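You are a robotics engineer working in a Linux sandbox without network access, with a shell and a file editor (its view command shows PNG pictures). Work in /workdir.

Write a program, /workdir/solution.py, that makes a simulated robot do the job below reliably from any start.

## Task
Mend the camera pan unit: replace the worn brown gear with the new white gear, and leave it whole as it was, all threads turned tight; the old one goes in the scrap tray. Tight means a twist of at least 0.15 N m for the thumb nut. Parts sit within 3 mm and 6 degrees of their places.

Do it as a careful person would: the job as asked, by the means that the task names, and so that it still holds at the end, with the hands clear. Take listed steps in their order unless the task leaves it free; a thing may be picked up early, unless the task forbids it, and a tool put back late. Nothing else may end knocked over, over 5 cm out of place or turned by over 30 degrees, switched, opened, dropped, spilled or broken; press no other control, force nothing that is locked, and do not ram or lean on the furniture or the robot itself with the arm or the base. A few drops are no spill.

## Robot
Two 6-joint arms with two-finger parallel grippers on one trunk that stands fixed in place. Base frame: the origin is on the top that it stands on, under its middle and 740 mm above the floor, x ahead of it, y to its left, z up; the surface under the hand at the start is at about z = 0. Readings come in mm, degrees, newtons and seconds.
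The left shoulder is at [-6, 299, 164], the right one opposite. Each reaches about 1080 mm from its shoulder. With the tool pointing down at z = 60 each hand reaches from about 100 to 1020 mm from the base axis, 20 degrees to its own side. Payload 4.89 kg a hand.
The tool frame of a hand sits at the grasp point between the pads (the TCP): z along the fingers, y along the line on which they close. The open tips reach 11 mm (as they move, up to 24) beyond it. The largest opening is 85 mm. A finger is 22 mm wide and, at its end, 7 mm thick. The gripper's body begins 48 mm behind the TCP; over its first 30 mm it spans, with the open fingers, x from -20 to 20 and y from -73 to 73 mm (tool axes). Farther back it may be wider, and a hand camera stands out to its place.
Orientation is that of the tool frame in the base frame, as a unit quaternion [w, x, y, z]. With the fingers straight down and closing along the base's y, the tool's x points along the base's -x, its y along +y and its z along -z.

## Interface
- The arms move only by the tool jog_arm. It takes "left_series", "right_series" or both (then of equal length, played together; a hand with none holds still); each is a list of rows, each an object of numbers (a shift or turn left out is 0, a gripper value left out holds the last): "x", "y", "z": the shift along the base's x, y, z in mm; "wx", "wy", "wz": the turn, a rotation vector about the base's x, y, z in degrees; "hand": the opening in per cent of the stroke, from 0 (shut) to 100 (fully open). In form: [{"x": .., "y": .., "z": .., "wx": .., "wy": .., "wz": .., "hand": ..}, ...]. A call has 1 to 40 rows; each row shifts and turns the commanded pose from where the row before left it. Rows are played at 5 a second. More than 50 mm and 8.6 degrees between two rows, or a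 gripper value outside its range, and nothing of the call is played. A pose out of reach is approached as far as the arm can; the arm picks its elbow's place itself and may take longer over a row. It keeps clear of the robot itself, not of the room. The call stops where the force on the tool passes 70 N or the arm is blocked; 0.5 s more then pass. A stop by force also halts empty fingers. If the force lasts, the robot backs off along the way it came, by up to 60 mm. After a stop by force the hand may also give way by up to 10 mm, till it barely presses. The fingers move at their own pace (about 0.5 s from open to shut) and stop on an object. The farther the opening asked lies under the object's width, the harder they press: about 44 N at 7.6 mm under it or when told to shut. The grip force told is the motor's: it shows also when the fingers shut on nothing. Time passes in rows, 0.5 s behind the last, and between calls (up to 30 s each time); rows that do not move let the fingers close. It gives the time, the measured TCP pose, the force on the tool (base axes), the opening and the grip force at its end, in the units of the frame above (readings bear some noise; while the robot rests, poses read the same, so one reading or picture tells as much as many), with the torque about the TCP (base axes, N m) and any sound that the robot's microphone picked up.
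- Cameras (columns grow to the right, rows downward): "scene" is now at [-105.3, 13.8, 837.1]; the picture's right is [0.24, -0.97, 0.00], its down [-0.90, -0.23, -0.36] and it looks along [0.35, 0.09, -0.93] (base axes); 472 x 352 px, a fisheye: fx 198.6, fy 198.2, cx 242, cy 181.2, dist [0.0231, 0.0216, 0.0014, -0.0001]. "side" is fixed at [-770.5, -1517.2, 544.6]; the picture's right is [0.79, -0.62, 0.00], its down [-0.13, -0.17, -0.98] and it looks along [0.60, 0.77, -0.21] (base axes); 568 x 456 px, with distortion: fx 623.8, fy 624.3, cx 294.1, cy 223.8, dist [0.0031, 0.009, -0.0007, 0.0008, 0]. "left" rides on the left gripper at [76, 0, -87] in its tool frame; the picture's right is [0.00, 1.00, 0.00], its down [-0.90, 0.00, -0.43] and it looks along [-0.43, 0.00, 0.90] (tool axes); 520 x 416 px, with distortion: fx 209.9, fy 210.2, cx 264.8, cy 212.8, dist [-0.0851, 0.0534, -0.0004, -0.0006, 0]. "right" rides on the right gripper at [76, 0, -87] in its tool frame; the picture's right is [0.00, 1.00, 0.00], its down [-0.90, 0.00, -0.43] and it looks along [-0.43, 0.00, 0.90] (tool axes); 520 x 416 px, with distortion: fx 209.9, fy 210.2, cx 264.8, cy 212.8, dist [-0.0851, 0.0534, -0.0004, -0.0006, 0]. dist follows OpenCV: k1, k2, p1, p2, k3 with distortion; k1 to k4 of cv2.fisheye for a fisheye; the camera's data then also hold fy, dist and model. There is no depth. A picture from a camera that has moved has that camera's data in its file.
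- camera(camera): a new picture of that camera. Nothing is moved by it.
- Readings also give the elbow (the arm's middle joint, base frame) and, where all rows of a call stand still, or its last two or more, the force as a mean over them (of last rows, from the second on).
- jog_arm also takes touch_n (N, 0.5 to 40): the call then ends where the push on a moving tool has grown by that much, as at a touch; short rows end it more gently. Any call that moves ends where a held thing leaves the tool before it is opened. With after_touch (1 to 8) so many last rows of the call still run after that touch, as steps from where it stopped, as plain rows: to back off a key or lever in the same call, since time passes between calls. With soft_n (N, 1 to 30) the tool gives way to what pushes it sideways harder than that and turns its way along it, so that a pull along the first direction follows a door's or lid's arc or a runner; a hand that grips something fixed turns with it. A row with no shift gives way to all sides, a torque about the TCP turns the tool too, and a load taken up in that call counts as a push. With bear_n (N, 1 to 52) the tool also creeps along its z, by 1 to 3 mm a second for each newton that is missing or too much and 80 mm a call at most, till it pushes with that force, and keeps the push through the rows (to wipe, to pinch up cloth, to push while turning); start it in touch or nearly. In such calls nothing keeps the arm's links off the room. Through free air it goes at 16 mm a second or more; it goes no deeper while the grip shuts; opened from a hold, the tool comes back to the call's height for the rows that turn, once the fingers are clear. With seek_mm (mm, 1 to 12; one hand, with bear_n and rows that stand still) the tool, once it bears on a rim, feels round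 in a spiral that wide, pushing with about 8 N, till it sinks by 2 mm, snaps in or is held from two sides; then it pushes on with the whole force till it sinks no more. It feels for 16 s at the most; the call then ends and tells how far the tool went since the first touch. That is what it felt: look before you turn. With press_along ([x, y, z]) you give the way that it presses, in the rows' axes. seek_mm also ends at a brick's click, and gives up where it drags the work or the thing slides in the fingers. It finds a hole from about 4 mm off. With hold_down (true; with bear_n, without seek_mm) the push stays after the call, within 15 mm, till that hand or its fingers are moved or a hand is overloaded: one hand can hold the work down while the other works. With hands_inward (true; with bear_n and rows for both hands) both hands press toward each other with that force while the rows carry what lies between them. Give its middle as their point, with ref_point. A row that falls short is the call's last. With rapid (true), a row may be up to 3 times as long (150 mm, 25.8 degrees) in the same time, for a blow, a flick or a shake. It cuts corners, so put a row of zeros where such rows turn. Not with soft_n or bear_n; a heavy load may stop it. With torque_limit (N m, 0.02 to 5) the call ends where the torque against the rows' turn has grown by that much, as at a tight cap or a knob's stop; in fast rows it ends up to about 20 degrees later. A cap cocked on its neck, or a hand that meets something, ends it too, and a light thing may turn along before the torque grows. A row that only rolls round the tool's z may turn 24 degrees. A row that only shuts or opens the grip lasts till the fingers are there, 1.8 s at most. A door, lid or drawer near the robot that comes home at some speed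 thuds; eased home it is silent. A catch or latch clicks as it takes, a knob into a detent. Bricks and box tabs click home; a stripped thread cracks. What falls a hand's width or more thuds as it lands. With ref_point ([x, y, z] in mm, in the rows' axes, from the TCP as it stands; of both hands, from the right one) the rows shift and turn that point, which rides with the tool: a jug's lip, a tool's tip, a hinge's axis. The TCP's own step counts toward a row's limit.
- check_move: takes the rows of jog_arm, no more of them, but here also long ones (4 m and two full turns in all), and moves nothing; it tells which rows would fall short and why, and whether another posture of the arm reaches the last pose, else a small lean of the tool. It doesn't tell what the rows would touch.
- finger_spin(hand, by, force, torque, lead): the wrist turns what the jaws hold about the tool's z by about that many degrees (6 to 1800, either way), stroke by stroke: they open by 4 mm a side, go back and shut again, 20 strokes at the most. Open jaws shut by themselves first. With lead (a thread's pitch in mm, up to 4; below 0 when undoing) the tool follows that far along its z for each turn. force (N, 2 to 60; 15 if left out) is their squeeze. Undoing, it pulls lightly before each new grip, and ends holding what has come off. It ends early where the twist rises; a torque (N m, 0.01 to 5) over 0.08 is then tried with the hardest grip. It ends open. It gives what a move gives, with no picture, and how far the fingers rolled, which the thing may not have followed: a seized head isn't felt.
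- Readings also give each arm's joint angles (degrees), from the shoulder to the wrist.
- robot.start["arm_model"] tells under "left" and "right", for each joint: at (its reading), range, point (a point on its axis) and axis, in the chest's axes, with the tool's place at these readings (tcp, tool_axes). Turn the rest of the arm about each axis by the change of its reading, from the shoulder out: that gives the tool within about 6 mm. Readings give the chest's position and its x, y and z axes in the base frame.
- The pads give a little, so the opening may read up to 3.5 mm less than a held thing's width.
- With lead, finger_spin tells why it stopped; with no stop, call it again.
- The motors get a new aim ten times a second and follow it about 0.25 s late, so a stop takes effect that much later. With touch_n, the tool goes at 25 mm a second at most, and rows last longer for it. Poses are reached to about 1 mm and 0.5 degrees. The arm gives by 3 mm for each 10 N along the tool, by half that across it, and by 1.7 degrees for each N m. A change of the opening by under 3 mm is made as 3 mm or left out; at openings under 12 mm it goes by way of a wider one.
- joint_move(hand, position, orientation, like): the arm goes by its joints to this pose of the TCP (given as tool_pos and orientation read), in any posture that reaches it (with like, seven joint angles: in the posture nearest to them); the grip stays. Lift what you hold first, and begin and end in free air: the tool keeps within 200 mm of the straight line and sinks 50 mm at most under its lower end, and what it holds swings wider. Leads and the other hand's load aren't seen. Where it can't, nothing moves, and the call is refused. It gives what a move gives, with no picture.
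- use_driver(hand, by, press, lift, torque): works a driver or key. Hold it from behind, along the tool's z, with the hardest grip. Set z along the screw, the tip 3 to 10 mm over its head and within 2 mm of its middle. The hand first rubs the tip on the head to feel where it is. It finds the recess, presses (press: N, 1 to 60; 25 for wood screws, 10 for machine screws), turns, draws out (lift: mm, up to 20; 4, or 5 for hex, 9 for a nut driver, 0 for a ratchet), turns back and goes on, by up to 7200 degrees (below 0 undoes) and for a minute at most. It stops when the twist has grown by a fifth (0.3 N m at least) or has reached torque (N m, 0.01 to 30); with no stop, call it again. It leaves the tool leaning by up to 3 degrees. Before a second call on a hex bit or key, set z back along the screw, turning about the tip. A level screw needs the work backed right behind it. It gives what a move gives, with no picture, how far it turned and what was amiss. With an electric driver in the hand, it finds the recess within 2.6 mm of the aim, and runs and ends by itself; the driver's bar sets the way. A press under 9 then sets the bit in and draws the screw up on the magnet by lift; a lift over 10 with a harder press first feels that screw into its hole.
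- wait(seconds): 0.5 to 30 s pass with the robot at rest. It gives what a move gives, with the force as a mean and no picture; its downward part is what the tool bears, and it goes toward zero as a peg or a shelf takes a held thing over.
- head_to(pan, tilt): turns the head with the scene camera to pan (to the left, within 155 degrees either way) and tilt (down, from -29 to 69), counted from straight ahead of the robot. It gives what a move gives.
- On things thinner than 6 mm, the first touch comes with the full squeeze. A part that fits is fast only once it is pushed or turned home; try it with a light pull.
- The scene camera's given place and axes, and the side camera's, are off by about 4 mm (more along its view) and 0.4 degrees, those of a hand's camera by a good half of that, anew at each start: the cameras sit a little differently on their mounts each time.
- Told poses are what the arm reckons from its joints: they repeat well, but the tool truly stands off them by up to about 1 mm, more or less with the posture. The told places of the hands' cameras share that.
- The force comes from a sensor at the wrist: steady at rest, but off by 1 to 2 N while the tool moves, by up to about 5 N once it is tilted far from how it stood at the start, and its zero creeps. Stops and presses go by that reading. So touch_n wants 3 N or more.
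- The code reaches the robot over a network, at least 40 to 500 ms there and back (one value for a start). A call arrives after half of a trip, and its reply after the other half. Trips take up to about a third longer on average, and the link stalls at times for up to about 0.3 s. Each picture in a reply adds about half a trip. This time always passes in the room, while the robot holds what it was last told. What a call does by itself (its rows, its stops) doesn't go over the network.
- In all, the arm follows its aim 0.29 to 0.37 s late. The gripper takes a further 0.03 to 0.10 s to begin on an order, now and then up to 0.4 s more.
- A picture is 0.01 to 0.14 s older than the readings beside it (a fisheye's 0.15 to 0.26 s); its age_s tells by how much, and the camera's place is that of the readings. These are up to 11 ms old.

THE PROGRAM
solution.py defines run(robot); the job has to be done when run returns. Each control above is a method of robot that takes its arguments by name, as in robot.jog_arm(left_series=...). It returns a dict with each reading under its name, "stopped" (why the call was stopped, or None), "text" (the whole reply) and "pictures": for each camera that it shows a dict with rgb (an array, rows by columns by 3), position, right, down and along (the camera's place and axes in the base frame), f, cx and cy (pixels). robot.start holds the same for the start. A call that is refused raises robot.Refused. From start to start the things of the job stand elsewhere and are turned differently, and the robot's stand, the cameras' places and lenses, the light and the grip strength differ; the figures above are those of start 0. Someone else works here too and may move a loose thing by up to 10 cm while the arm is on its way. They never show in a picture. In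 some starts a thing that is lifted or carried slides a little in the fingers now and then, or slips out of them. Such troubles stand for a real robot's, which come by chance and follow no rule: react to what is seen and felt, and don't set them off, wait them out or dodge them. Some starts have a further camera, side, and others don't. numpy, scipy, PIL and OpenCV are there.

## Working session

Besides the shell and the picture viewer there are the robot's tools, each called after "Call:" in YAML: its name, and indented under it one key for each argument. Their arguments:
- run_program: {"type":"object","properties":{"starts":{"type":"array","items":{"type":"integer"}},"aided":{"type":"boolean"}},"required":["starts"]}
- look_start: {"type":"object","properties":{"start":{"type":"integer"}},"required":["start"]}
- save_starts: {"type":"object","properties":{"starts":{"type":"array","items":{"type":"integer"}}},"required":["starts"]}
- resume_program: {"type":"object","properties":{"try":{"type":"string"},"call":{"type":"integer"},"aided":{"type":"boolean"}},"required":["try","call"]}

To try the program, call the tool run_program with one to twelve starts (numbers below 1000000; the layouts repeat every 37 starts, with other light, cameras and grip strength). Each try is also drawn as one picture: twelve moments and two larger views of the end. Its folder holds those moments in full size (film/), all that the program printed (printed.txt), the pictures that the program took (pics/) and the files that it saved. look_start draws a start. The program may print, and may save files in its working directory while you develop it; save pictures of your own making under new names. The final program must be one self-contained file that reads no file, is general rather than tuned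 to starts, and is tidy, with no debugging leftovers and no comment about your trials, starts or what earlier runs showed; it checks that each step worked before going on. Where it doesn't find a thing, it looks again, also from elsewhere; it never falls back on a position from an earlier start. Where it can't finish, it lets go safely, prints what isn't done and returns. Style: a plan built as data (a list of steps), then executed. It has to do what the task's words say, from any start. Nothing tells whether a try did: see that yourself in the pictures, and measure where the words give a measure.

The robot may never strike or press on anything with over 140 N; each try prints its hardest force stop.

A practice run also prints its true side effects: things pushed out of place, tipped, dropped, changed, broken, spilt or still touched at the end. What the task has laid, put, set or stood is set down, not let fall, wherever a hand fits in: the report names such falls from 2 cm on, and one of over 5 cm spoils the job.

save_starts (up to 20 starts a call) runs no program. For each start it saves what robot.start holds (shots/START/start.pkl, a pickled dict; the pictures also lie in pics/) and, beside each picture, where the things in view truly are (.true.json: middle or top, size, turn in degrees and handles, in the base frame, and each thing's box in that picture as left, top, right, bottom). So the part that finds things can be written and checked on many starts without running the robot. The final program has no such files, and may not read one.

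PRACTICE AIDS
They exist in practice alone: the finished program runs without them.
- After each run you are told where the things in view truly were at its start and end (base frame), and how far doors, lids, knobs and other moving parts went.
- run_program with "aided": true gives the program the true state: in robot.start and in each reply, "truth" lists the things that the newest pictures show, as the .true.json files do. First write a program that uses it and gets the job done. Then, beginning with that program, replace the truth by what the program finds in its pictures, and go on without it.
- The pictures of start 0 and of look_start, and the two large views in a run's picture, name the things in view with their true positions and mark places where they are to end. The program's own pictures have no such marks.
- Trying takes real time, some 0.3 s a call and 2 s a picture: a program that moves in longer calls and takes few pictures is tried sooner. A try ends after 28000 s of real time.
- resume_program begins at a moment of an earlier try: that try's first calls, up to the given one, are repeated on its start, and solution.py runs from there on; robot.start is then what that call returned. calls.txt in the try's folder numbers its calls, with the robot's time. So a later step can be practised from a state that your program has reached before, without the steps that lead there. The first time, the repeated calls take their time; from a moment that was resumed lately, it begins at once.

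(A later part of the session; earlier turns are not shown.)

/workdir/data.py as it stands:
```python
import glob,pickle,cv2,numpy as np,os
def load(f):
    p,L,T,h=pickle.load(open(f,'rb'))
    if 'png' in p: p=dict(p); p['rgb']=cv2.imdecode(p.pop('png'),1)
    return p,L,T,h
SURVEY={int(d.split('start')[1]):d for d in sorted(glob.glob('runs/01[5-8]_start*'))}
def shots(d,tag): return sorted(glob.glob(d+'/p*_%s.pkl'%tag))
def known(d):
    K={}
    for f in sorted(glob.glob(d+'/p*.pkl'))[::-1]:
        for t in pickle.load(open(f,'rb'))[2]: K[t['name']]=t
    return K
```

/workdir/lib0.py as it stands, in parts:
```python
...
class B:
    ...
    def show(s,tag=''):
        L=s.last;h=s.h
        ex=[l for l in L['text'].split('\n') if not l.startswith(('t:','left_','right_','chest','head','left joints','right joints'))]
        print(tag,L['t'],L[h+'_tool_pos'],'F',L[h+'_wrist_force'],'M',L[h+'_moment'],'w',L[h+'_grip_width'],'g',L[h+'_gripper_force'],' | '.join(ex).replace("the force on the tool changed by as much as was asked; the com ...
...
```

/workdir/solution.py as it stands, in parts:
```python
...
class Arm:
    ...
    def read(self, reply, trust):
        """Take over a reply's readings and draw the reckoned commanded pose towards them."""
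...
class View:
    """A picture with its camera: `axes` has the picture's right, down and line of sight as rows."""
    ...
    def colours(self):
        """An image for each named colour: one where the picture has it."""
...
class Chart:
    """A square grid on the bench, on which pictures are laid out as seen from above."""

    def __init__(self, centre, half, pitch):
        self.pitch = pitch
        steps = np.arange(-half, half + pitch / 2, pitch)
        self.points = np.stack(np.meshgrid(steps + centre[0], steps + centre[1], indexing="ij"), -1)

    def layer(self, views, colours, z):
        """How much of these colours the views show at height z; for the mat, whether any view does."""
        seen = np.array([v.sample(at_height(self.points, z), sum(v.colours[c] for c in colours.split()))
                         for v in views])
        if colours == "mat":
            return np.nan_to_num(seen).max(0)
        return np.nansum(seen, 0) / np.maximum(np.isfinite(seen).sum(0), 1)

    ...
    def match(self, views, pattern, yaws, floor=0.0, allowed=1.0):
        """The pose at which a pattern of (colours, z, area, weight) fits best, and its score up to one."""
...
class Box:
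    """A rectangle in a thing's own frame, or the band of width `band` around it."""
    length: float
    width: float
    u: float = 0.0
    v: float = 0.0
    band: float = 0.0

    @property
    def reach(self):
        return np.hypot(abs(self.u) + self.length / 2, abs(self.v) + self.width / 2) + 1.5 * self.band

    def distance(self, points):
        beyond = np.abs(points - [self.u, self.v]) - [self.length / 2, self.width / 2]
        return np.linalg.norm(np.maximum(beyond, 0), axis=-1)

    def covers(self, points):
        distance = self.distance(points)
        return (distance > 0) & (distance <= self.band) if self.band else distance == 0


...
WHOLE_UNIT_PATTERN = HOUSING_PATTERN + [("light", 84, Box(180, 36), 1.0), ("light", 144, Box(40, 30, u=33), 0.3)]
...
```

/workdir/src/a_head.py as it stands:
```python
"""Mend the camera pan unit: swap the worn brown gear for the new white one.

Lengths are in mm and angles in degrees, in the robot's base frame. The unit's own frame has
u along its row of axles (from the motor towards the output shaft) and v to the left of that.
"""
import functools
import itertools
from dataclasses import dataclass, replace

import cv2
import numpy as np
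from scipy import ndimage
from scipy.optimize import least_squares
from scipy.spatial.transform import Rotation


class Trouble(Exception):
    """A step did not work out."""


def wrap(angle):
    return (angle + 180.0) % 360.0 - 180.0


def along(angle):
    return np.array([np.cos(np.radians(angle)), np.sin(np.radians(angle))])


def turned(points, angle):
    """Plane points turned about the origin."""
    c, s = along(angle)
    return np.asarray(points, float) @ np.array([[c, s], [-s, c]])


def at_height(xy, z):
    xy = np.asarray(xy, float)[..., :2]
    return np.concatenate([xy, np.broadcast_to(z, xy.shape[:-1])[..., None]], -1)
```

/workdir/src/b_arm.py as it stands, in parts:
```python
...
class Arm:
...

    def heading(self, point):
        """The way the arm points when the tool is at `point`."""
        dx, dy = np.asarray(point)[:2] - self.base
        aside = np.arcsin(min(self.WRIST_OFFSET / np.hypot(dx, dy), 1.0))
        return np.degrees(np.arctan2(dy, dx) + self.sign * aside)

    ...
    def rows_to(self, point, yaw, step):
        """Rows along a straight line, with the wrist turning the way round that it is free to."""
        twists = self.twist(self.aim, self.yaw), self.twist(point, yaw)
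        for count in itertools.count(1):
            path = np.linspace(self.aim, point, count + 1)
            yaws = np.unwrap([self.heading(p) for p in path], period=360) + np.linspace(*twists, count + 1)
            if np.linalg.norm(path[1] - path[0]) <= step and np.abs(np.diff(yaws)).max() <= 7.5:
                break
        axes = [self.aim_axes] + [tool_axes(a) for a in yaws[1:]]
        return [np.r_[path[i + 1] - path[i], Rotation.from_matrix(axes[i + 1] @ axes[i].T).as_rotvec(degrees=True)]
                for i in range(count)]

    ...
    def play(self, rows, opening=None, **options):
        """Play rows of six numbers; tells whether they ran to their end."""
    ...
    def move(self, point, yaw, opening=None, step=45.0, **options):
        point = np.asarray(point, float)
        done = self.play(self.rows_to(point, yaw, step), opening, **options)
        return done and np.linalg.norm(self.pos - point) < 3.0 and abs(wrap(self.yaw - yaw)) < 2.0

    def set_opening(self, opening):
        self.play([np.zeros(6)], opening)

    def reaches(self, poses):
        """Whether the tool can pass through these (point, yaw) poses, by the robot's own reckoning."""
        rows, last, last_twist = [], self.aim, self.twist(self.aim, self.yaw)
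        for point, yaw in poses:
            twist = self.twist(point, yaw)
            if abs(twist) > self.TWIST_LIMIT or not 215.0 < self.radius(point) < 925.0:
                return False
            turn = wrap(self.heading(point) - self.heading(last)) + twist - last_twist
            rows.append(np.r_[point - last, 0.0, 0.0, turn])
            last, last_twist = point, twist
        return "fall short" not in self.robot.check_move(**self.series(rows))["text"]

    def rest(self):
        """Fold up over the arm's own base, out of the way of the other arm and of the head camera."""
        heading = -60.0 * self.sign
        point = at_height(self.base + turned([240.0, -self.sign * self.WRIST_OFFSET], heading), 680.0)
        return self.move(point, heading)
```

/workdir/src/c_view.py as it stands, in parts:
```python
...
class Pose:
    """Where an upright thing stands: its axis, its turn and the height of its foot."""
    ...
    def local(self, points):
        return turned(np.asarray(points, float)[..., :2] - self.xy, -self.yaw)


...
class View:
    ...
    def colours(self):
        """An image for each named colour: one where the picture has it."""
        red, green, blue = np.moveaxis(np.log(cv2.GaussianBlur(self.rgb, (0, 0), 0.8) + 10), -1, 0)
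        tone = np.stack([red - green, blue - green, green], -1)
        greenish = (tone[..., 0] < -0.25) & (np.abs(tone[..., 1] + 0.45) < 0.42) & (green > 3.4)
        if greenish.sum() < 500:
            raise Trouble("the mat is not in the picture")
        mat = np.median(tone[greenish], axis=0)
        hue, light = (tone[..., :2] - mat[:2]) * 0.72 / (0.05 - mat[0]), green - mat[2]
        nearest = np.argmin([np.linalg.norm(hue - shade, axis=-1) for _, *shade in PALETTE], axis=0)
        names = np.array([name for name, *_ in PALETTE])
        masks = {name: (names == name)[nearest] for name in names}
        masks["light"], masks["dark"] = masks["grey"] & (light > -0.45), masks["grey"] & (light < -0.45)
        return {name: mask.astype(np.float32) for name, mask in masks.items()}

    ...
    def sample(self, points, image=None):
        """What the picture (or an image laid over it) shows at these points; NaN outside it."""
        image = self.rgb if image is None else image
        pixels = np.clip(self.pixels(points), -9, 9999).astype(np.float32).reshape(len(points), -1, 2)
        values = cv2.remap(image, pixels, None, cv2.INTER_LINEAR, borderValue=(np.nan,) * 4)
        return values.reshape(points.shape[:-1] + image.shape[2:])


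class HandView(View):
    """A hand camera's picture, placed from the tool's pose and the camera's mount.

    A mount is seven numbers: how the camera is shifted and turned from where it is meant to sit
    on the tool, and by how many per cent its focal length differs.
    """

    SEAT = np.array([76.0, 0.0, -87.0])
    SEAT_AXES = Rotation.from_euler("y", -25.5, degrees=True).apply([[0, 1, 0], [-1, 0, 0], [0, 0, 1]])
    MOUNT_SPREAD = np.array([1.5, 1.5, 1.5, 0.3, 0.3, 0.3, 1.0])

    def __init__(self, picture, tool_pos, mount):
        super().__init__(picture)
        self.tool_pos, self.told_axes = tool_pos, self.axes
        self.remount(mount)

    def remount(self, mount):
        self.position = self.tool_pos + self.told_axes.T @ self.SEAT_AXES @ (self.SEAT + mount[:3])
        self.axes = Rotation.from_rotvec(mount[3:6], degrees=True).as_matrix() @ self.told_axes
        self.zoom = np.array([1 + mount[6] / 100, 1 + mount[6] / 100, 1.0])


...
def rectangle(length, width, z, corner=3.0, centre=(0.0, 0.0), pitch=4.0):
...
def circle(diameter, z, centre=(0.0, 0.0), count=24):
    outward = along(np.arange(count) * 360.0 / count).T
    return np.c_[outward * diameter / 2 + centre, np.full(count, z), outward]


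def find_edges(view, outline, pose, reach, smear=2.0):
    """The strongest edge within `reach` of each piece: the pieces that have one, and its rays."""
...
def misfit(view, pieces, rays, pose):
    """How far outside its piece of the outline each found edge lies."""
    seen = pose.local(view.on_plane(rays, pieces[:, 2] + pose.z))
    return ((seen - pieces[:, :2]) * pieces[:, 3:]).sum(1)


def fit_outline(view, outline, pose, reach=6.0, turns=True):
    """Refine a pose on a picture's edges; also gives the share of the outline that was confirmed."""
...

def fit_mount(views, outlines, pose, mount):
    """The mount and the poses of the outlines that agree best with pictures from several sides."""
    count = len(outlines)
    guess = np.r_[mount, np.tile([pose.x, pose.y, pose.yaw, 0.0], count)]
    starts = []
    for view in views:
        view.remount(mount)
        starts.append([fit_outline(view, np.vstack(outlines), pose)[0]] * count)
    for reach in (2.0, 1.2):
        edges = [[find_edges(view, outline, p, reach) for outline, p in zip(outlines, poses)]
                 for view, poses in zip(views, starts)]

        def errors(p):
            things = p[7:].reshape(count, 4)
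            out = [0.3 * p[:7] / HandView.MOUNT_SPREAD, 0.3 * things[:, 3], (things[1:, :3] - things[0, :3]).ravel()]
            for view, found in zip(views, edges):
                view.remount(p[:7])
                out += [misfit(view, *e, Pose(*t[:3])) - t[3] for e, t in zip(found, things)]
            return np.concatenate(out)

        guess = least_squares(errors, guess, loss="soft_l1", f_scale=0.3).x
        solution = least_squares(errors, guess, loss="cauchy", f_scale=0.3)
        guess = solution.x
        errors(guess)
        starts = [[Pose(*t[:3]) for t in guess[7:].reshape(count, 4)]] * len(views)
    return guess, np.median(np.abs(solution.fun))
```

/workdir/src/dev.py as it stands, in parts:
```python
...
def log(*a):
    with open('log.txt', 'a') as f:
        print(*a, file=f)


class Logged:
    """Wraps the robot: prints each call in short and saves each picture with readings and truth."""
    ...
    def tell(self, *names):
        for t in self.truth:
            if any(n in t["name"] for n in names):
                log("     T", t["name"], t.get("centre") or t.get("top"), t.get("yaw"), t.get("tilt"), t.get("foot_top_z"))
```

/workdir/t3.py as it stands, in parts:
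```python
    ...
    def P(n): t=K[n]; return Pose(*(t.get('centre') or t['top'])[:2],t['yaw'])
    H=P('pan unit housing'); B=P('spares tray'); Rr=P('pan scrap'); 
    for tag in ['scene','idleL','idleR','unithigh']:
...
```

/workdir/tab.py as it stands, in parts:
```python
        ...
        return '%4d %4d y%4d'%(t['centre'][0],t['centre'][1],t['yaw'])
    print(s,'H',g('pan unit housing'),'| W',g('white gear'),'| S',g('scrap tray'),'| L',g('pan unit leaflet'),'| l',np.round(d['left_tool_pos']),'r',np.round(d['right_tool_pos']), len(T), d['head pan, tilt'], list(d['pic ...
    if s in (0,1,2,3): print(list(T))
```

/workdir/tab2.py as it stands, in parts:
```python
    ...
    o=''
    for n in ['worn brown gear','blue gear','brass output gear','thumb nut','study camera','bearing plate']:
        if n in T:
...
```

```bash
cd /workdir && cat > t7.py <<'E'
exec(''.join(open('src/%s.py'%n).read() for n in['a_head','b_arm','c_view','d_find']))
from data import *
COL=dict(mat=(0,110,0),light=(255,255,255),dark=(50,50,50),blue=(255,80,0),red=(0,0,255),brown=(30,80,140),brass=(0,220,255))
def cls(v):
    return sum(v.colours[k][...,None]*np.array(c) for k,c in COL.items()).astype(np.uint8)
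if __name__=='__main__':
    ims=[]
    for f in ['runs/008_start0/%s.pkl'%x for x in['bw0','g0','h0']]+['runs/009_start0/h%d.pkl'%i for i in (0,)]+shots(SURVEY[22],'scene')+shots(SURVEY[22],'idleL'):
        v=View(load(f)[0]); im=cv2.resize(v.rgb.astype(np.uint8)[...,::-1],(520,416))
        ims.append(np.hstack([im,cv2.resize(cls(v),(520,416))]))
    cv2.imwrite('v/a.png',np.vstack([np.hstack(ims[i:i+2]) for i in (0,2,4)]))
    d=SURVEY[22]; vs=[View(load(shots(d,t)[0])[0]) for t in['scene','idleL','idleR']]
    print(Chart((120,0),640,5).match(vs,WHOLE_UNIT_PATTERN,range(0,360,6)), known(d)['pan unit housing'])
E
python3 t7.py; tail -n 60 runs/014_start0/solution.py | head -70; cut -c1-260 runs/014_start0/printed.txt | tail -50
```

```text
(Pose(x=np.float64(-40.0), y=np.float64(-500.0), yaw=270, z=0.0), np.float32(0.6692957)) {'name': 'pan unit housing', 'centre': [243.0, -62.0, 48.0], 'size': [190.0, 80.0, 96.0], 'yaw': -138.0, 'tilt': 0, 'foot_top_z': [0.0, 96.0]}
    def show(s,tag=''):
        L=s.last;h=s.h
        ex=[l for l in L['text'].split('\n') if not l.startswith(('t:','left_','right_','chest','head','left joints','right joints'))]
        print(tag,L['t'],L[h+'_tool_pos'],'F',L[h+'_wrist_force'],'M',L[h+'_moment'],'w',L[h+'_grip_width'],'g',L[h+'_gripper_force'],' | '.join(ex).replace("the force on the tool changed by as much as was asked; the commanded pose now lies on the row's line, as far along as the tool got",'TOUCH'))
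    def jog(s,rows,q=False,**k):
        s.last=s.r.jog_arm(**{s.h+'_series':rows},**k)
        if not q or s.last['stopped'] or 'out of reach' in s.last['text']: s.show('jog')
        return s.last
    def go(s,p,R=None,hand=None,step=40,ang=8,q=True,**k):
        return s.jog(s.rows(p,R,hand,step,ang),q=q,**k)
    def spin(s,**k):
        s.last=s.r.finger_spin(hand=s.h,**k); s.show('spin')
    def cam(s,name,*ns):
        o=s.r.camera(camera=s.h); p=o['pictures'][s.h]; s.truth=o.get('truth',[])
        pickle.dump((p,{k:v for k,v in s.last.items() if k not in('pictures','truth')},s.truth,s.h),open(name+'.pkl','wb'))
        for t in s.truth:
            if any(n in t['name'] for n in ns): print('   T',name,t['name'],t.get('centre'),t.get('size'),t.get('yaw'),t.get('tilt'),t.get('foot_top_z'))
        return p
def run(robot):
    b=B(robot)
    c=np.array([167,-79.5,0.]); U=Rz(-59.6); R=Rz(-59.6)@DOWN
    def T(n,near=None):
        ts=[t for t in b.truth if t['name']==n]
        if near is not None: ts.sort(key=lambda t:np.linalg.norm(np.array(t['centre'][:2])-near[:2]))
        return ts[0]
    def insert(u,ztop,zseat,op,R,name,n):
        b.go(c+U@[u,0,185],R); b.go(c+U@[u,0,ztop+4],R,step=20); b.go(c+U@[u,0,ztop+4],R)
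        k=int((ztop+4-zseat+3)/2)+1
        b.jog([dict(z=-2)]*k,touch_n=4)
        if b.pose()[0][2]>zseat+1.5: b.jog([{}]*2,bear_n=6,seek_mm=4)
        b.cam(name+'_in',n)
        if op: b.jog([dict(hand=op)]); p,_=b.pose(); b.go([p[0],p[1],185],step=20)
    def pick(n,xy,z,op,R,name,look=True):
        b.go([*xy,185],R,hand=op)
        b.go([*(xy-R[:2,0]*76),90],R); b.cam(name+'_top',n); xy=np.array(T(n,np.array(xy))['centre'][:2]) if look else xy
        b.go([*xy,90],R); b.go([*xy,z],R,step=15); b.jog([dict(hand=0)]); b.cam(name+'_grip',n); b.go([*xy,185],R,step=25)
    # plate: off and on again
    b.go(c+U@[0,0,185],R,hand=65); b.go(c+U@[0,0,101.5],R,step=20); b.jog([dict(hand=0)]); b.go(c+U@[0,0,150],R,step=8); b.cam('plate_air','plate')
    for du,dv,a in [(0,0,0),(1,0,0),(0,1,0),(0,0,.6),(0,0,-1.0),(2,-1,0)]:
        b.go(c+U@[du,dv,140],Rz(a)@R,step=8); b.go(c+U@[du,dv,140],Rz(a)@R); print('try',du,dv,a)
        b.jog([dict(z=-1.5)]*28,touch_n=3)
        if b.pose()[0][2]>103: b.jog([{}]*2,bear_n=5,seek_mm=3)
        b.cam('plate_in','plate','housing')
        p,_=b.pose(); b.go([p[0],p[1],140],step=8)
    insert(0,136,101.5,65,R,'plate','plate')
    for u,xy in[(78,[300,-10.]),(-78,[300,-59.])]:
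        pick('thumb nut',np.array(xy),30,45,R,'nut')
        b.go(c+U@[u,0,185],R); b.go(c+U@[u,0,130],R,step=20); b.go(c+U@[u,0,130],R)
        b.jog([dict(z=-1.5)]*12,touch_n=4); b.cam('nut_on','nut')
        for i in range(6):
            b.spin(by=1800,lead=1.0,torque=0.25,force=15); b.cam('nut_s','nut','housing')
            if 'stopped' in b.last['text']: break
        p,_=b.pose(); b.go([p[0],p[1],185],step=20); b.go(c+U@[0,0,185],Rz(-100)@DOWN)
    R=Rz(-149.6)@DOWN
    pick('study camera',np.array([300.5,60.]),38,75,R,'camera',False)
    b.go(c+U@[33,0,200],R); b.go(c+U@[33,0,155],R,step=20); b.go(c+U@[33,0,155],R)
    b.jog([dict(z=-1.5)]*14,touch_n=3); b.cam('cam_on','camera')
    b.jog([{}]*10,bear_n=6); b.cam('cam_on','camera')
    b.jog([{}]*10,bear_n=12); b.cam('cam_on','camera')
    b.jog([{}]*10,bear_n=20); b.cam('cam_on','camera')
   T plate_in pan unit housing [167.0, -79.0, 48.0] [190.0, 80.0, 96.0] -59.0 0 [0.0, 96.0]
   T plate_in bearing plate [168.0, -78.0, 90.0] [184.0, 40.0, 6.0] -60.0 6 [76.0, 103.0]
   T plate_in plate rest [45.0, -190.0, 9.0] [122.0, 34.0, 18.0] -90.0 0 [0.0, 18.0]
jog 549.0 [166.9, -79.5, 103.7] F [0.3, -0.1, -1.6] M [-0.03, 0.05, 0.28] w 40.0 g 43.7 stopped in row 20 (left hand): TOUCH
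jog 554.4 [166.3, -78.0, 100.4] F [0.6, -0.2, 0.0] M [-0.04, -0.02, 0.29] w 40.0 g 43.9 the left tool went since the first touch: [-0.9, 1.5, -2.6] | stopped in row 2 (left hand): it sank and bears again, or is held from two sides; the commanded pose is now th
   T plate_in bearing plate [166.0, -78.0, 81.0] [184.0, 40.0, 6.0] -59.0 0 [77.0, 84.0]
   T plate_in plate rest [45.0, -190.0, 9.0] [122.0, 34.0, 18.0] -90.0 0 [0.0, 18.0]
jog 555.8 [166.3, -78.0, 100.4] F [0.6, -0.2, 0.0] M [0.03, 0.09, 0.02] w 55.4 g 0.1 
   T nut_top thumb nut [300.0, -59.0, 9.0] [22.0, 22.0, 18.0] -150.0 0 [0.0, 18.0]
   T nut_top thumb nut [300.0, -10.0, 9.0] [22.0, 22.0, 18.0] -71.0 0 [0.0, 18.0]
jog 565.6 [300.7, -10.8, 29.8] F [0.5, 0.2, 0.5] M [-0.04, 0.07, 0.02] w 21.6 g 43.9 
   T nut_grip thumb nut [300.0, -59.0, 9.0] [22.0, 22.0, 18.0] -150.0 0 [0.0, 18.0]
   T nut_grip thumb nut [300.0, -10.0, 9.0] [22.0, 22.0, 18.0] -72.0 0 [0.0, 18.0]
jog 574.1 [206.6, -147.4, 125.1] F [0.2, 0.2, 0.7] M [-0.05, 0.05, 0.02] w 21.6 g 43.9 stopped in row 5 (left hand): TOUCH
   T nut_on thumb nut [300.0, -59.0, 9.0] [22.0, 22.0, 18.0] -150.0 0 [0.0, 18.0]
   T nut_on thumb nut [207.0, -147.0, 105.0] [22.0, 22.0, 18.0] -72.0 0 [95.0, 114.0]
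spin 637.0 [207.0, -145.1, 124.1] F [0.1, -0.8, 0.4] M [0.11, 0.02, 0.0] w 32.4 g 0.1 fingers rolled: 1050.0 | strokes: 7
   T nut_s pan unit housing [167.0, -79.0, 48.0] [190.0, 80.0, 96.0] -59.0 0 [0.0, 96.0]
   T nut_s thumb nut [300.0, -59.0, 9.0] [22.0, 22.0, 18.0] -150.0 0 [0.0, 18.0]
   T nut_s thumb nut [207.0, -145.0, 96.0] [22.0, 22.0, 18.0] -42.0 0 [87.0, 105.0]
spin 697.3 [207.3, -145.3, 121.3] F [0.3, 0.0, 0.0] M [0.0, 0.09, 0.02] w 32.4 g 0.1 fingers rolled: 900.0 | strokes: 6
   T nut_s pan unit housing [167.0, -79.0, 48.0] [190.0, 80.0, 96.0] -59.0 0 [0.0, 96.0]
   T nut_s thumb nut [300.0, -59.0, 9.0] [22.0, 22.0, 18.0] -150.0 0 [0.0, 18.0]
   T nut_s thumb nut [207.0, -145.0, 94.0] [22.0, 22.0, 18.0] 137.0 0 [85.0, 103.0]
spin 752.8 [207.3, -145.3, 119.7] F [0.3, 0.0, -0.4] M [-0.01, 0.05, 0.01] w 32.4 g 0.0 fingers rolled: 561.0 | strokes: 6 | stopped: the twist at the wrist rose to the torque asked for
   T nut_s pan unit housing [167.0, -79.0, 48.0] [190.0, 80.0, 96.0] -59.0 0 [0.0, 96.0]
   T nut_s thumb nut [300.0, -59.0, 9.0] [22.0, 22.0, 18.0] -150.0 0 [0.0, 18.0]
   T nut_s thumb nut [207.0, -145.0, 92.0] [22.0, 22.0, 18.0] -73.0 0 [83.0, 101.0]
   T nut_top thumb nut [300.0, -59.0, 9.0] [22.0, 22.0, 18.0] -150.0 0 [0.0, 18.0]
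   T nut_top thumb nut [207.0, -145.0, 92.0] [22.0, 22.0, 18.0] -73.0 0 [83.0, 101.0]
jog 764.6 [300.1, -59.5, 29.8] F [0.0, 0.0, 0.8] M [-0.03, 0.03, 0.02] w 22.0 g 44.2 
   T nut_grip thumb nut [300.0, -59.0, 9.0] [22.0, 22.0, 18.0] -150.0 1 [0.0, 18.0]
   T nut_grip thumb nut [207.0, -145.0, 92.0] [22.0, 22.0, 18.0] -73.0 0 [83.0, 101.0]
jog 773.1 [128.0, -12.3, 125.3] F [0.5, -0.5, 0.8] M [0.03, 0.05, 0.03] w 22.0 g 44.2 stopped in row 5 (left hand): TOUCH
   T nut_on thumb nut [128.0, -12.0, 104.0] [22.0, 22.0, 18.0] -150.0 1 [95.0, 114.0]
spin 793.9 [127.5, -11.3, 128.5] F [0.1, -0.2, 0.3] M [0.02, 0.02, 0.01] w 0.0 g 34.4 fingers rolled: 150.0 | strokes: 2 | stopped: the grip shut on nothing
   T nut_s pan unit housing [167.0, -79.0, 48.0] [190.0, 80.0, 96.0] -59.0 0 [0.0, 96.0]
   T nut_s thumb nut [189.0, 94.0, 9.0] [22.0, 22.0, 18.0] -170.0 180 [0.0, 18.0]
   T nut_s thumb nut [207.0, -145.0, 92.0] [22.0, 22.0, 18.0] -73.0 0 [83.0, 101.0]
   T camera_top study camera [294.0, 56.0, 22.0] [44.0, 44.0, 43.0] -59.0 0 [0.0, 43.0]
jog 807.2 [300.8, 59.7, 38.0] F [0.6, 0.0, 0.5] M [-0.02, 0.09, 0.03] w 43.9 g 44.0 
   T camera_grip study camera [295.0, 56.0, 22.0] [44.0, 44.0, 43.0] -59.0 1 [0.0, 43.0]
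jog 816.1 [184.1, -107.6, 148.8] F [0.8, 1.3, 0.0] M [-0.1, 0.02, 0.02] w 43.9 g 43.6 stopped in row 7 (left hand): TOUCH
   T cam_on study camera [178.0, -111.0, 133.0] [44.0, 44.0, 43.0] -60.0 1 [111.0, 155.0]
jog 819.2 [183.9, -107.6, 148.6] F [2.1, 2.6, 5.6] M [0.03, 0.0, 0.02] w 43.9 g 43.8 
   T cam_on study camera [178.0, -111.0, 133.0] [44.0, 44.0, 43.0] -60.0 1 [111.0, 154.0]
jog 822.2 [183.4, -107.8, 141.2] F [1.3, 0.0, 1.1] M [0.09, 0.08, 0.03] w 43.9 g 43.7 
   T cam_on study camera [177.0, -111.0, 125.0] [44.0, 44.0, 43.0] -60.0 1 [103.0, 147.0]
jog 825.3 [184.6, -106.9, 139.0] F [-0.4, 7.9, 20.6] M [0.53, 0.01, 0.02] w 43.9 g 44.0 heard: snap
   T cam_on study camera [178.0, -111.0, 123.0] [44.0, 44.0, 43.0] -60.0 0 [101.0, 144.0]
```

View /workdir/v/a.png

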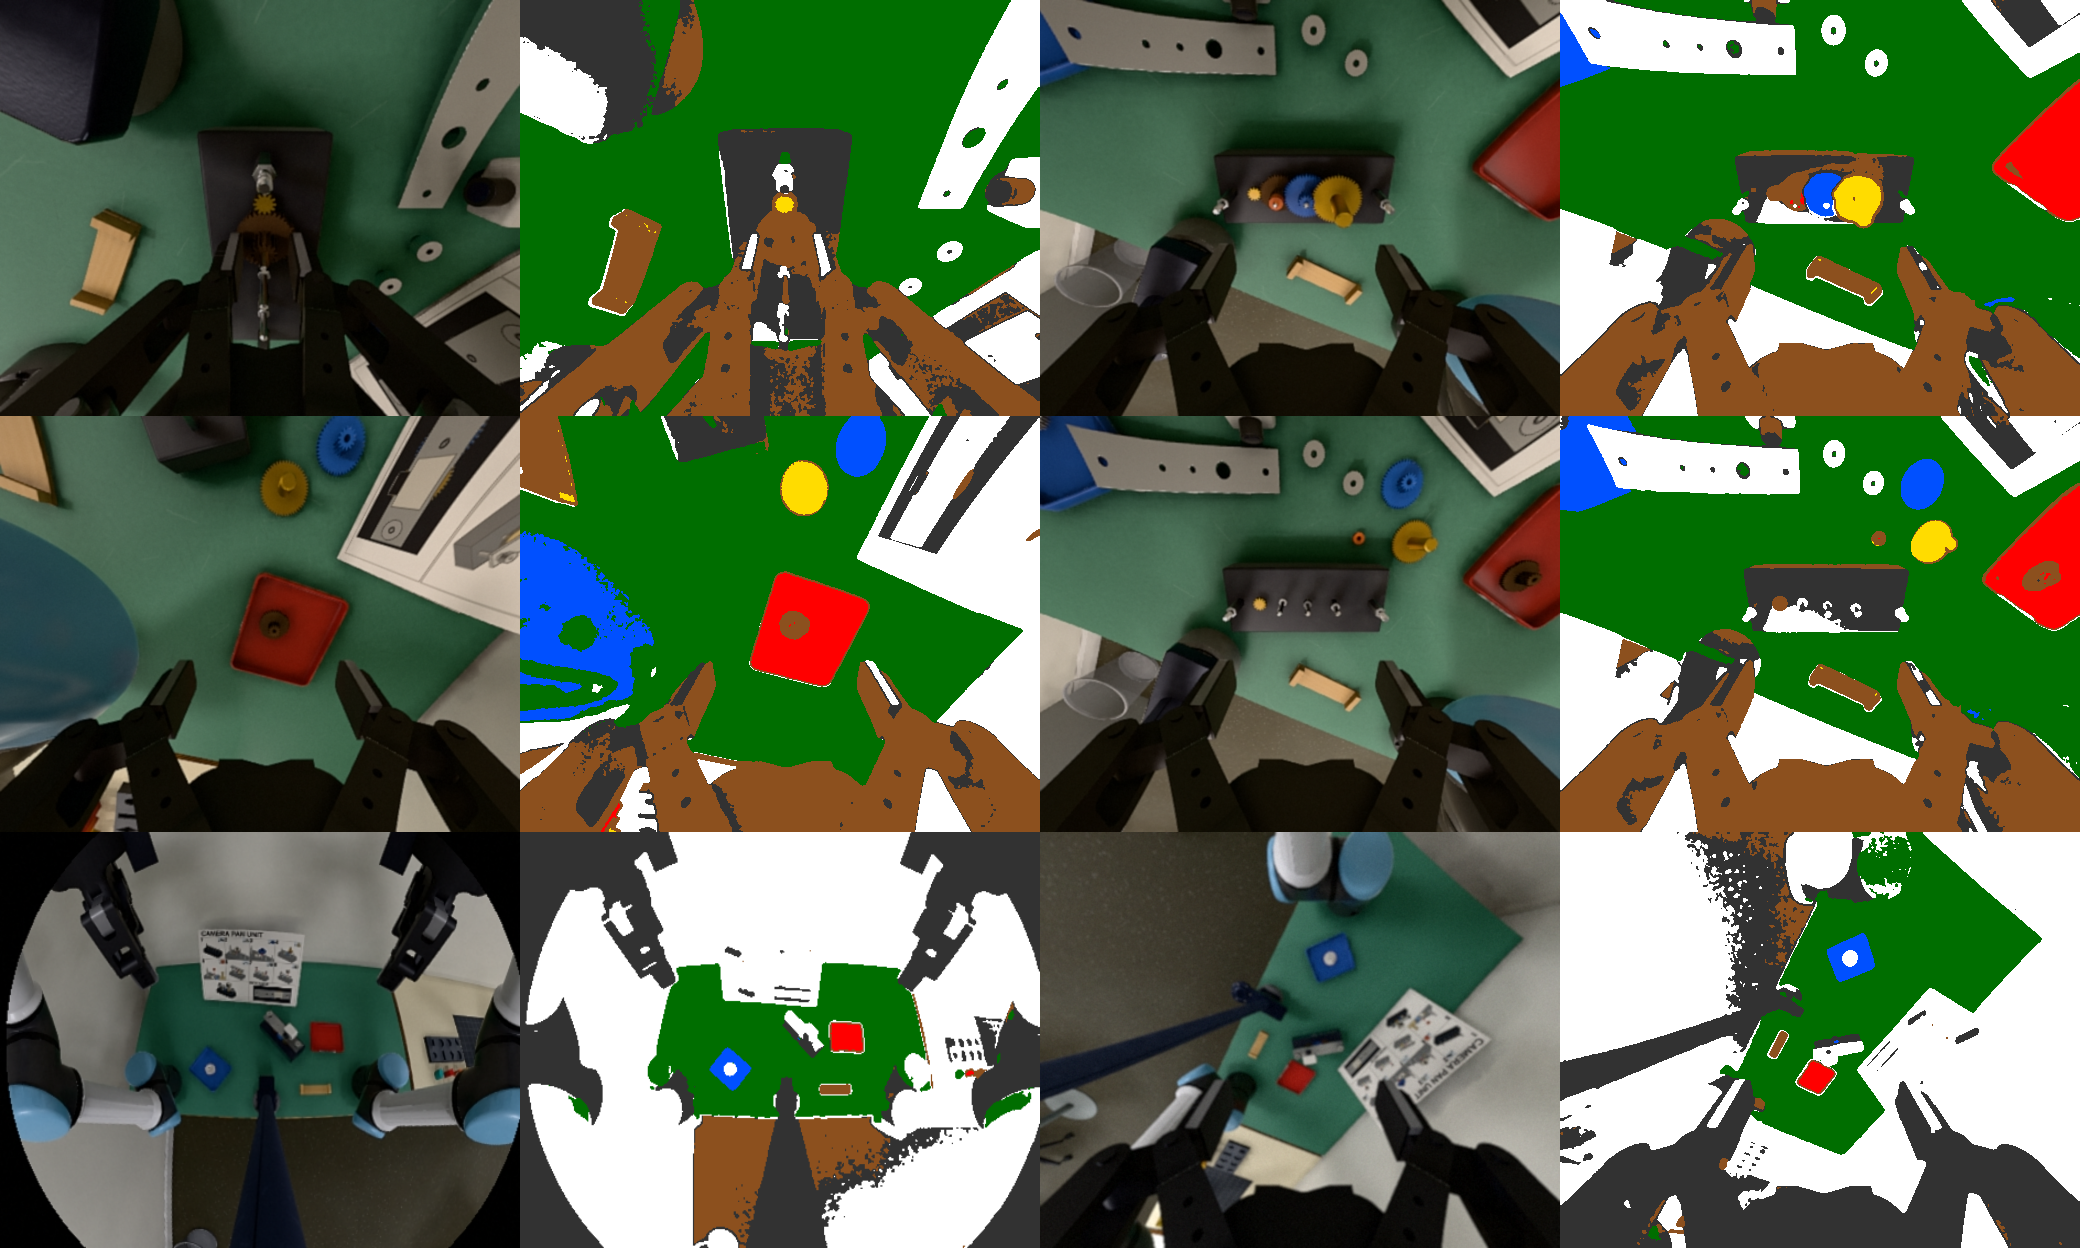

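```bash
cd /workdir && python3 --version && cat > t8.py <<'E'
exec(''.join(open('src/%s.py'%n).read() for n in['a_head','b_arm','c_view','d_find']))
from data import *
np.set_printoptions(precision=2,suppress=True,linewidth=200,floatmode='fixed')
M=pickle.load(open('mounts.pkl','rb'))
A=[]
for s,d in sorted(SURVEY.items()):
    o=[]
    for f in shots(d,'unit*'):
        p,L,T,h=load(f); w,x,y,z=L[h+'_orientation']; R=Rotation.from_quat([x,y,z,w]).as_matrix()
        ax=np.array([p['right'],p['down'],p['along']])
        o.append(np.r_[R.T@(np.array(p['position'])-L[h+'_tool_pos'])-HandView.SEAT, Rotation.from_matrix(ax@R@HandView.SEAT_AXES.T).as_rotvec(degrees=True)])
    o=np.array(o); A.append(np.r_[o.mean(0),M[s]])
    if s<8: print(s,h,o.mean(0),o.std(0),M[s])
A=np.array(A); print('told-nominal std',A[:,:6].std(0),A[:,:6].mean(0)); print('fit-nominal',A[:,6:].std(0),A[:,6:].mean(0)); print('fit-told',(A[:,6:9]-A[:,:3]).std(0))
E
python3 t8.py
```

```text
Python 3.13.15
0 right [-0.33 -0.02 -0.43 -0.02 -0.03 -0.02] [0.09 0.28 0.06 0.03 0.05 0.06] [-1.03  0.24 -3.70  0.08 -0.28  0.04 -0.08]
1 right [-0.40 -0.23 -0.32 -0.00 -0.01 -0.05] [0.22 0.18 0.08 0.07 0.06 0.08] [-1.66 -3.57  0.39 -0.06  0.15 -0.35 -0.09]
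2 right [-0.24 -0.23 -0.21  0.06 -0.10  0.06] [0.26 0.25 0.11 0.06 0.05 0.05] [-0.46  1.71 -5.53  0.48  0.24 -0.39 -0.12]
3 right [-0.39 -0.29 -0.38  0.01  0.00 -0.08] [0.27 0.24 0.17 0.06 0.02 0.04] [ 0.16 -0.74 -1.62  0.26 -0.38  0.20 -0.48]
4 right [-0.19 -0.11 -0.46  0.03 -0.04  0.09] [0.20 0.23 0.17 0.09 0.06 0.06] [ 1.57 -1.50 -4.02  0.04 -0.10 -0.13 -0.24]
5 right [-0.04 -0.04 -0.29  0.06 -0.02 -0.01] [0.29 0.38 0.19 0.14 0.11 0.06] [-0.56  2.93 -0.69  0.12 -0.24  0.55 -0.01]
6 right [-0.43 -0.06 -0.29  0.08  0.02 -0.01] [0.15 0.24 0.11 0.06 0.05 0.06] [-0.41 -0.17 -1.43  0.28 -0.26  0.06  0.26]
7 right [-0.41  0.07 -0.38 -0.04 -0.01 -0.04] [0.25 0.29 0.28 0.07 0.03 0.05] [-3.44 -0.52  2.99 -0.13 -0.41  0.55 -0.22]
told-nominal std [0.15 0.13 0.21 0.03 0.03 0.06] [-0.26 -0.07 -0.27  0.02 -0.01  0.00]
fit-nominal [1.75 1.45 2.36 0.12 0.16 0.31 0.30] [ 0.02 -0.41 -1.64  0.19 -0.17  0.05 -0.11]
fit-told [1.74 1.45 2.40]
```

```bash
cd /workdir && cat > t9.py <<'E'
exec(open('src/a_head.py').read()+open('src/b_arm.py').read()+open('src/c_view.py').read())
from data import *
import time,sys
np.set_printoptions(precision=2,suppress=True,linewidth=200,floatmode='fixed')
mode=sys.argv[1]
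def hv(f,m=np.zeros(7)):
    p,L,T,h=load(f); tp=np.array(L[h+'_tool_pos'])
    if 'told' in mode:
        ax=np.array([p['right'],p['down'],p['along']]); tp=np.array(p['position'])-ax.T@HandView.SEAT_AXES@HandView.SEAT
    return HandView(p,tp,m)
HO=rectangle(188,78,44,corner=1,pitch=3); HO=HO[(np.abs(HO[:,1])>27)&~((HO[:,0]>20)&(HO[:,0]<75)&(HO[:,1]<0))]
PL=rectangle(184,40,84,1,pitch=3); PL=PL[((np.abs(PL[:,0])<91)&((PL[:,0]<5)))|((np.abs(PL[:,1])>11)&(np.abs(PL[:,0])>91))]
E=[];S=[];G=[]
for s,d in sorted(SURVEY.items()):
    K=known(d); H=K['pan unit housing']; P=Pose(*H['centre'][:2],H['yaw'])
    vs=[hv(f) for f in shots(d,'unit?')+shots(d,'unithigh')]
    g,md=fit_mount(vs,[HO,PL] if 'pl' in mode else [HO],P,np.zeros(7))
    Hp=Pose(*g[7:10]); e=[]
    for f in shots(d,'unit*'):
        po,q=fit_outline(hv(f,g[:7]),HO,Hp); e.append([*Hp.local(po.xy),po.yaw-Hp.yaw,q])
    S.append(np.sqrt((np.array(e)**2).mean(0))); E.append(np.r_[g[7:11]-[P.x,P.y,P.yaw,0],md]); G.append(g[:7])
E=np.array(E);print(mode,'err mean',E.mean(0),'std',E.std(0),'max',np.abs(E).max(0),'scatter',np.mean(S,0),np.max(S,0),'mount',np.mean(G,0),np.std(G,0))
E
(python3 t9.py toolpl; python3 t9.py tool) & (python3 t9.py toldpl; python3 t9.py told); wait
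```

```text
toolpl err mean [0.08 0.01 0.16 0.39 0.15] std [0.46 0.58 0.40 0.15 0.02] max [1.42 2.42 1.11 0.84 0.19] scatter [0.21 0.18 0.07 0.87] [0.94 1.05 0.14 0.96] mount [ 0.02 -0.41 -1.64  0.19 -0.17  0.05 -0.11] [1.75 1.45 2.36 0.12 0.16 0.31 0.30]
toldpl err mean [ 0.04 -0.01  0.18  0.39  0.15] std [0.59 0.60 0.41 0.14 0.02] max [1.25 2.07 1.03 0.78 0.19] scatter [0.21 0.18 0.07 0.88] [0.95 1.04 0.15 0.96] mount [ 0.26 -0.31 -1.36  0.18 -0.16  0.07 -0.11] [1.72 1.39 2.44 0.12 0.14 0.29 0.31]
tool err mean [ 0.08 -0.00  0.14  0.45  0.18] std [0.46 0.51 0.42 0.17 0.03] max [1.42 1.75 1.33 0.75 0.23] scatter [0.21 0.14 0.07 0.87] [0.98 1.02 0.14 0.96] mount [-0.27 -0.42 -1.23  0.21 -0.17  0.03 -0.52] [1.77 1.44 2.43 0.15 0.17 0.28 0.45]
told err mean [0.03 0.00 0.17 0.43 0.18] std [0.59 0.53 0.45 0.20 0.03] max [1.23 1.41 1.25 0.72 0.26] scatter [0.21 0.16 0.07 0.88] [1.01 1.04 0.14 0.96] mount [-0.07 -0.33 -0.85  0.19 -0.17  0.07 -0.51] [1.66 1.42 2.17 0.14 0.16 0.28 0.48]
```

```bash
cd /workdir && mkdir -p old && cp src/*.py old/ && python3 - <<'E'
import re
s=open('src/a_head.py').read()
s=s.replace('''class Trouble(Exception):
    """A step did not work out."""
''','''class Trouble(Exception):
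    """A step did not work out."""


class OutOfReach(Trouble):
    """This arm has no free pose for what was asked of it."""
''')
s=s.replace('''def along(angle):
    return np.array([np.cos(np.radians(angle)), np.sin(np.radians(angle))])


def turned(points, angle):
    """Plane points turned about the origin."""
    c, s = along(angle)
    return np.asarray(points, float) @ np.array([[c, s], [-s, c]])
''','''def along(angle):
    return np.stack([np.cos(np.radians(angle)), np.sin(np.radians(angle))], -1)


def turned(points, angle):
    """Plane points turned about the origin."""
    points = np.asarray(points, float)
    return points[..., :1] * along(angle) + points[..., 1:2] * along(angle + 90.0)
''')
open('src/a_head.py','w').write(s)

s=open('src/b_arm.py').read()
s=s.replace('''        dx, dy = np.asarray(point)[:2] - self.base
        aside = np.arcsin(min(self.WRIST_OFFSET / np.hypot(dx, dy), 1.0))
''','''        dx, dy = np.moveaxis(np.asarray(point)[..., :2] - self.base, -1, 0)
        aside = np.arcsin(self.WRIST_OFFSET / np.maximum(np.hypot(dx, dy), self.WRIST_OFFSET))
''')
s=s.replace('''    def heading(self, point):''','''    def spans(self, point):
        return (self.radius(point) > 245.0) & (self.radius(point) < 885.0)

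    def heading(self, point):''')
s=s.replace("np.unwrap([self.heading(p) for p in path], period=360)","np.unwrap(self.heading(path), period=360)")
s=s.replace('''            if abs(twist) > self.TWIST_LIMIT or not 215.0 < self.radius(point) < 925.0:
                return False
''','')
s=s.replace('''    def rest(self):''','''    def rest(self, twist=0.0):''').replace("return self.move(point, heading)","return self.move(point, heading + twist)")
s=s.replace('''    def set_opening(self, opening):
        self.play([np.zeros(6)], opening)
''','''    def lift_to(self, z, **options):
        """Go straight up or down; tells whether nothing stopped it."""
        step = options.pop("step", 45.0)
        count = max(int(np.ceil(abs(z - self.aim[2]) / step)), 1)
        return self.play([np.array([0, 0, (z - self.aim[2]) / count, 0, 0, 0])] * count, **options)

    def set_opening(self, opening):
        self.play([np.zeros(6)], opening)

    def press(self, force, rows=2, **options):
        self.play([np.zeros(6)] * rows, bear_n=force, **options)

    def spin(self, **options):
        self.read(self.robot.finger_spin(hand=self.side, **options), trust=1.0)
''')
open('src/b_arm.py','w').write(s)

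s=open('src/c_view.py').read()
s=s.replace("outward = along(np.arange(count) * 360.0 / count).T","outward = along(np.arange(count) * 360.0 / count)")
s=s[:s.index('def fit_mount')]+'''def fit_mount(views, outline, pose):
    """The camera mount that makes pictures from several sides agree on an outline, and its pose."""
    poses = [fit_outline(view, outline, pose)[0] for view in views]
    guess = np.r_[np.zeros(7), pose.x, pose.y, pose.yaw, 0.0]
    for reach in (2.0, 1.2):
        edges = [find_edges(view, outline, seen, reach) for view, seen in zip(views, poses)]

        def errors(p):
            for view in views:
                view.remount(p[:7])
            misfits = [misfit(view, *found, Pose(*p[7:10])) - p[10] for view, found in zip(views, edges)]
            return np.concatenate([0.5 * p[:7] / HandView.MOUNT_SPREAD, [0.3 * p[10]], *misfits])

        for loss in ("soft_l1", "cauchy"):
            guess = least_squares(errors, guess, loss=loss, f_scale=0.3).x
        typical_error = np.median(np.abs(errors(guess)))
        poses = [Pose(*guess[7:10])] * len(views)
    if typical_error > 0.5:
        raise Trouble("the pictures of the unit do not agree with each other")
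    return guess[:7], poses[0]
'''
s=s.replace("MOUNT_SPREAD = np.array([1.5, 1.5, 1.5, 0.3, 0.3, 0.3, 1.0])","MOUNT_SPREAD = np.array([1.8, 1.8, 2.4, 0.25, 0.25, 0.25, 0.5])")
s=s.replace('''masks["light"], masks["dark"] = masks["grey"] & (light > -0.45), masks["grey"] & (light < -0.45)''',
'''masks["light"], masks["dark"] = masks["grey"] & (light > -0.3), (masks["grey"] | masks["brown"]) & (light < -0.3)''')
open('src/c_view.py','w').write(s)
E
cat > src/d_find.py <<'E'


# ------------------------------------------------------------------------- the things of the job

@dataclass(frozen=True)
class Box:
    """A rectangle in a thing's own frame, or the band of width `band` around it."""
    length: float
    width: float
    u: float = 0.0
    v: float = 0.0
    band: float = 0.0

    @property
    def reach(self):
        return np.hypot(abs(self.u) + self.length / 2, abs(self.v) + self.width / 2) + self.band

    @property
    def discs(self):
        """A row of (u, v, radius) that covers it."""
        ends = (self.length - self.width / 2) / 2
        return [(self.u + u, self.v, 0.6 * self.width) for u in np.linspace(-ends, ends, 2 + int(ends / 13))]

    def distance(self, points):
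        beyond = np.abs(points - [self.u, self.v]) - [self.length / 2, self.width / 2]
        return np.linalg.norm(np.maximum(beyond, 0), axis=-1)

    def covers(self, points):
        distance = self.distance(points)
        return (distance > 0) & (distance <= self.band) if self.band else distance == 0


@dataclass(frozen=True)
class Disc:
    """A disc in a thing's own frame, or the band of width `band` around it."""
    diameter: float
    u: float = 0.0
    v: float = 0.0
    band: float = 0.0

    @property
    def reach(self):
        return np.hypot(self.u, self.v) + self.diameter / 2 + self.band

    @property
    def discs(self):
        return [(self.u, self.v, self.diameter / 2)]

    def distance(self, points):
        return np.maximum(np.linalg.norm(points - [self.u, self.v], axis=-1) - self.diameter / 2, 0)

    covers = Box.covers


@dataclass(frozen=True, eq=False)
class Thing:
    """The room that a thing takes up and how it looks, in its own frame."""
    name: str
    blocks: list            # (area, top)
    pattern: list           # (colours, height, area, weight): how it is told from other things
    period: float           # the turn after which it looks the same again; 0 if it is round
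    outline: object         # its sharp edges, by which it is measured

    @property
    def height(self):
        return max(top for _, top in self.blocks)


@dataclass(frozen=True, eq=False)
class Part(Thing):
    """A part of the unit, which sits on a pin: an axle, a stud or the output shaft."""
    u: float                # where its pin stands along the unit
    pin: float              # height of the pin's tip
    rest: float             # height of its foot when it lies loosely on the pin
    seat: float             # height of its foot when it is home
    grip: float             # height of the TCP above its foot
    width: float            # what the fingers read when they hold it
    opening: float          # the opening with which they come and go
    turns: tuple            # yaws of the hand against the unit at which there is room for the fingers
    fit: str = "loose"      # or "thread" or "snap"


def tray(name, colour):
    rims = [Box(140, 4, v=v) for v in (-58, 58)] + [Box(4, 120, u=u) for u in (-68, 68)]
    pattern = [(colour, 12, Box(140, 120), 1.0), (colour, 12, Box(146, 126, band=16), -0.7),
               ("mat", 0, Box(156, 136, band=20), 0.3)]
    return Thing(name, [(rim, 18) for rim in rims], pattern, 180, None)


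def round_part(name, colours, diameter, face, height, **placing):
    """A part that shows a disc of one colour at the height `face`."""
    pattern = [(colours, face, Disc(diameter - 3), 1.0), (colours, face, Disc(diameter + 5, band=6), -1.0)]
    return Part(name, [(Disc(diameter), height)], pattern, 0, circle(diameter - 1, face), **placing)


def gear(name, colours, diameter, u, seat, height=22, grip=33, width=12):
    return round_part(name, colours, diameter, 5, height, u=u, pin=83, rest=seat, seat=seat, grip=grip, width=width,
                      opening=30, turns=ACROSS)


def nut(name, u):
    return round_part(name, "light", 22, 18, 18, u=u, pin=96, rest=89.5, seat=83, grip=29.6, width=21.8, opening=34,
                      turns=tuple(range(0, 360, 30)), fit="thread")


def housing_outline():
    """The housing's top edges, less those that the plate or the study camera's lens may hide."""
    pieces = rectangle(188, 78, 44, corner=1, pitch=3)
    u, v = pieces[:, :2].T
    return pieces[(np.abs(v) > 27) & ~((u > 20) & (u < 75) & (v < 0))]


ACROSS = (0, 20, -20, 40, -40, 180, 160, -160, 140, -140)
LEAFLET_LEAN = 0.49
TRAY_FLOOR = 4.0

UNIT = Thing("pan unit", [(Box(190, 80), 44), (Box(170, 16), 96)],
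             [("mat", 44, Box(190, 80), -1.0), ("mat", 30, Box(200, 90, band=15), 0.5),
              ("dark", 44, Box(186, 10, v=33), 0.5), ("dark", 44, Box(186, 10, v=-33), 0.5)],
             360, housing_outline())
WHOLE_UNIT = UNIT.pattern + [("light", 84, Box(180, 36), 1.0), ("light", 144, Box(40, 30, u=33), 0.3)]
SPARES_TRAY, SCRAP_TRAY = tray("spares tray", "blue"), tray("scrap tray", "red")
LEAFLET = Thing("leaflet", [(Box(440, 220, v=98 + LEAFLET_LEAN * (top - 45)), top) for top in range(45, 271, 45)],
                [("mat", 0, Box(420, 90, v=50), -1.0), ("mat", 0, Box(420, 30, v=-20), 1.0),
                 ("light", 0, Box(420, 24, v=16), 0.5), ("light", 180, Box(420, 24, v=180 * LEAFLET_LEAN), 0.5),
                 ("mat", 0, Box(24, 60, u=228, v=30), 0.3), ("mat", 0, Box(24, 60, u=-228, v=30), 0.3)],
                360, None)
ROBOT = Thing("robot", [(Box(150, 60, u=-5), 100), (Disc(116), 55), (Disc(44, u=-20), 900),
                        (Disc(160, u=60, v=420), 230), (Disc(160, u=60, v=-420), 230)], [], 360, None)

WORN_GEAR = gear("worn brown gear", "brown", 40, u=-27, seat=46)
NEW_GEAR = gear("new white gear", "light", 40, u=-27, seat=46)
BLUE_GEAR = gear("blue gear", "blue", 44, u=2, seat=54)
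BRASS_GEAR = gear("brass output gear", "brass", 48, u=33, seat=62, height=50, grip=45, width=14)
SPACER = round_part("spacer", "brown red", 13, 9, 9, u=-27, pin=83, rest=68, seat=68, grip=25.5, width=13,
                    opening=28, turns=ACROSS)
MOTOR_NUT, OUTPUT_NUT = nut("thumb nut at the motor end", -78), nut("thumb nut at the output end", 78)
PLATE = Part("bearing plate", [(Box(184, 40), 6)],
             [("light", 6, Box(180, 36), 1.0), ("light", 6, Box(188, 44, band=8), -0.7),
              ("light", 6, Disc(9, u=33), -0.2), ("light", 6, Disc(9, u=-33, v=8), 0.2)],
             360, rectangle(184, 40, 6, corner=2, pitch=3),
             u=0, pin=112, rest=78, seat=78, grip=24, width=40, opening=55, turns=(0, 180))
STUDY_CAMERA = Part("study camera", [(Box(46, 46, v=-6), 43)],
                    [("light", 43, Box(42, 30), 1.0), ("light", 43, Box(48, 36, band=6), -0.7),
                     ("dark", 32, Box(16, 8, v=-23), 0.4)],
                    360, rectangle(43, 31, 42, corner=5, pitch=3),
                    u=33, pin=112, rest=111, seat=101, grip=38, width=44, opening=64, turns=(90, -90), fit="snap")


# -------------------------------------------------------------------------------- finding things

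class Chart:
    """A square grid on the bench, on which pictures are laid out as seen from above."""

    def __init__(self, centre, half, pitch):
        self.pitch = pitch
        steps = pitch * np.arange(-np.ceil(half / pitch), np.ceil(half / pitch) + 1)
        self.points = np.stack(np.meshgrid(steps + centre[0], steps + centre[1], indexing="ij"), -1)

    def layer(self, views, colours, z):
        """How much of these colours the views show at height z; for the mat, whether any view does."""
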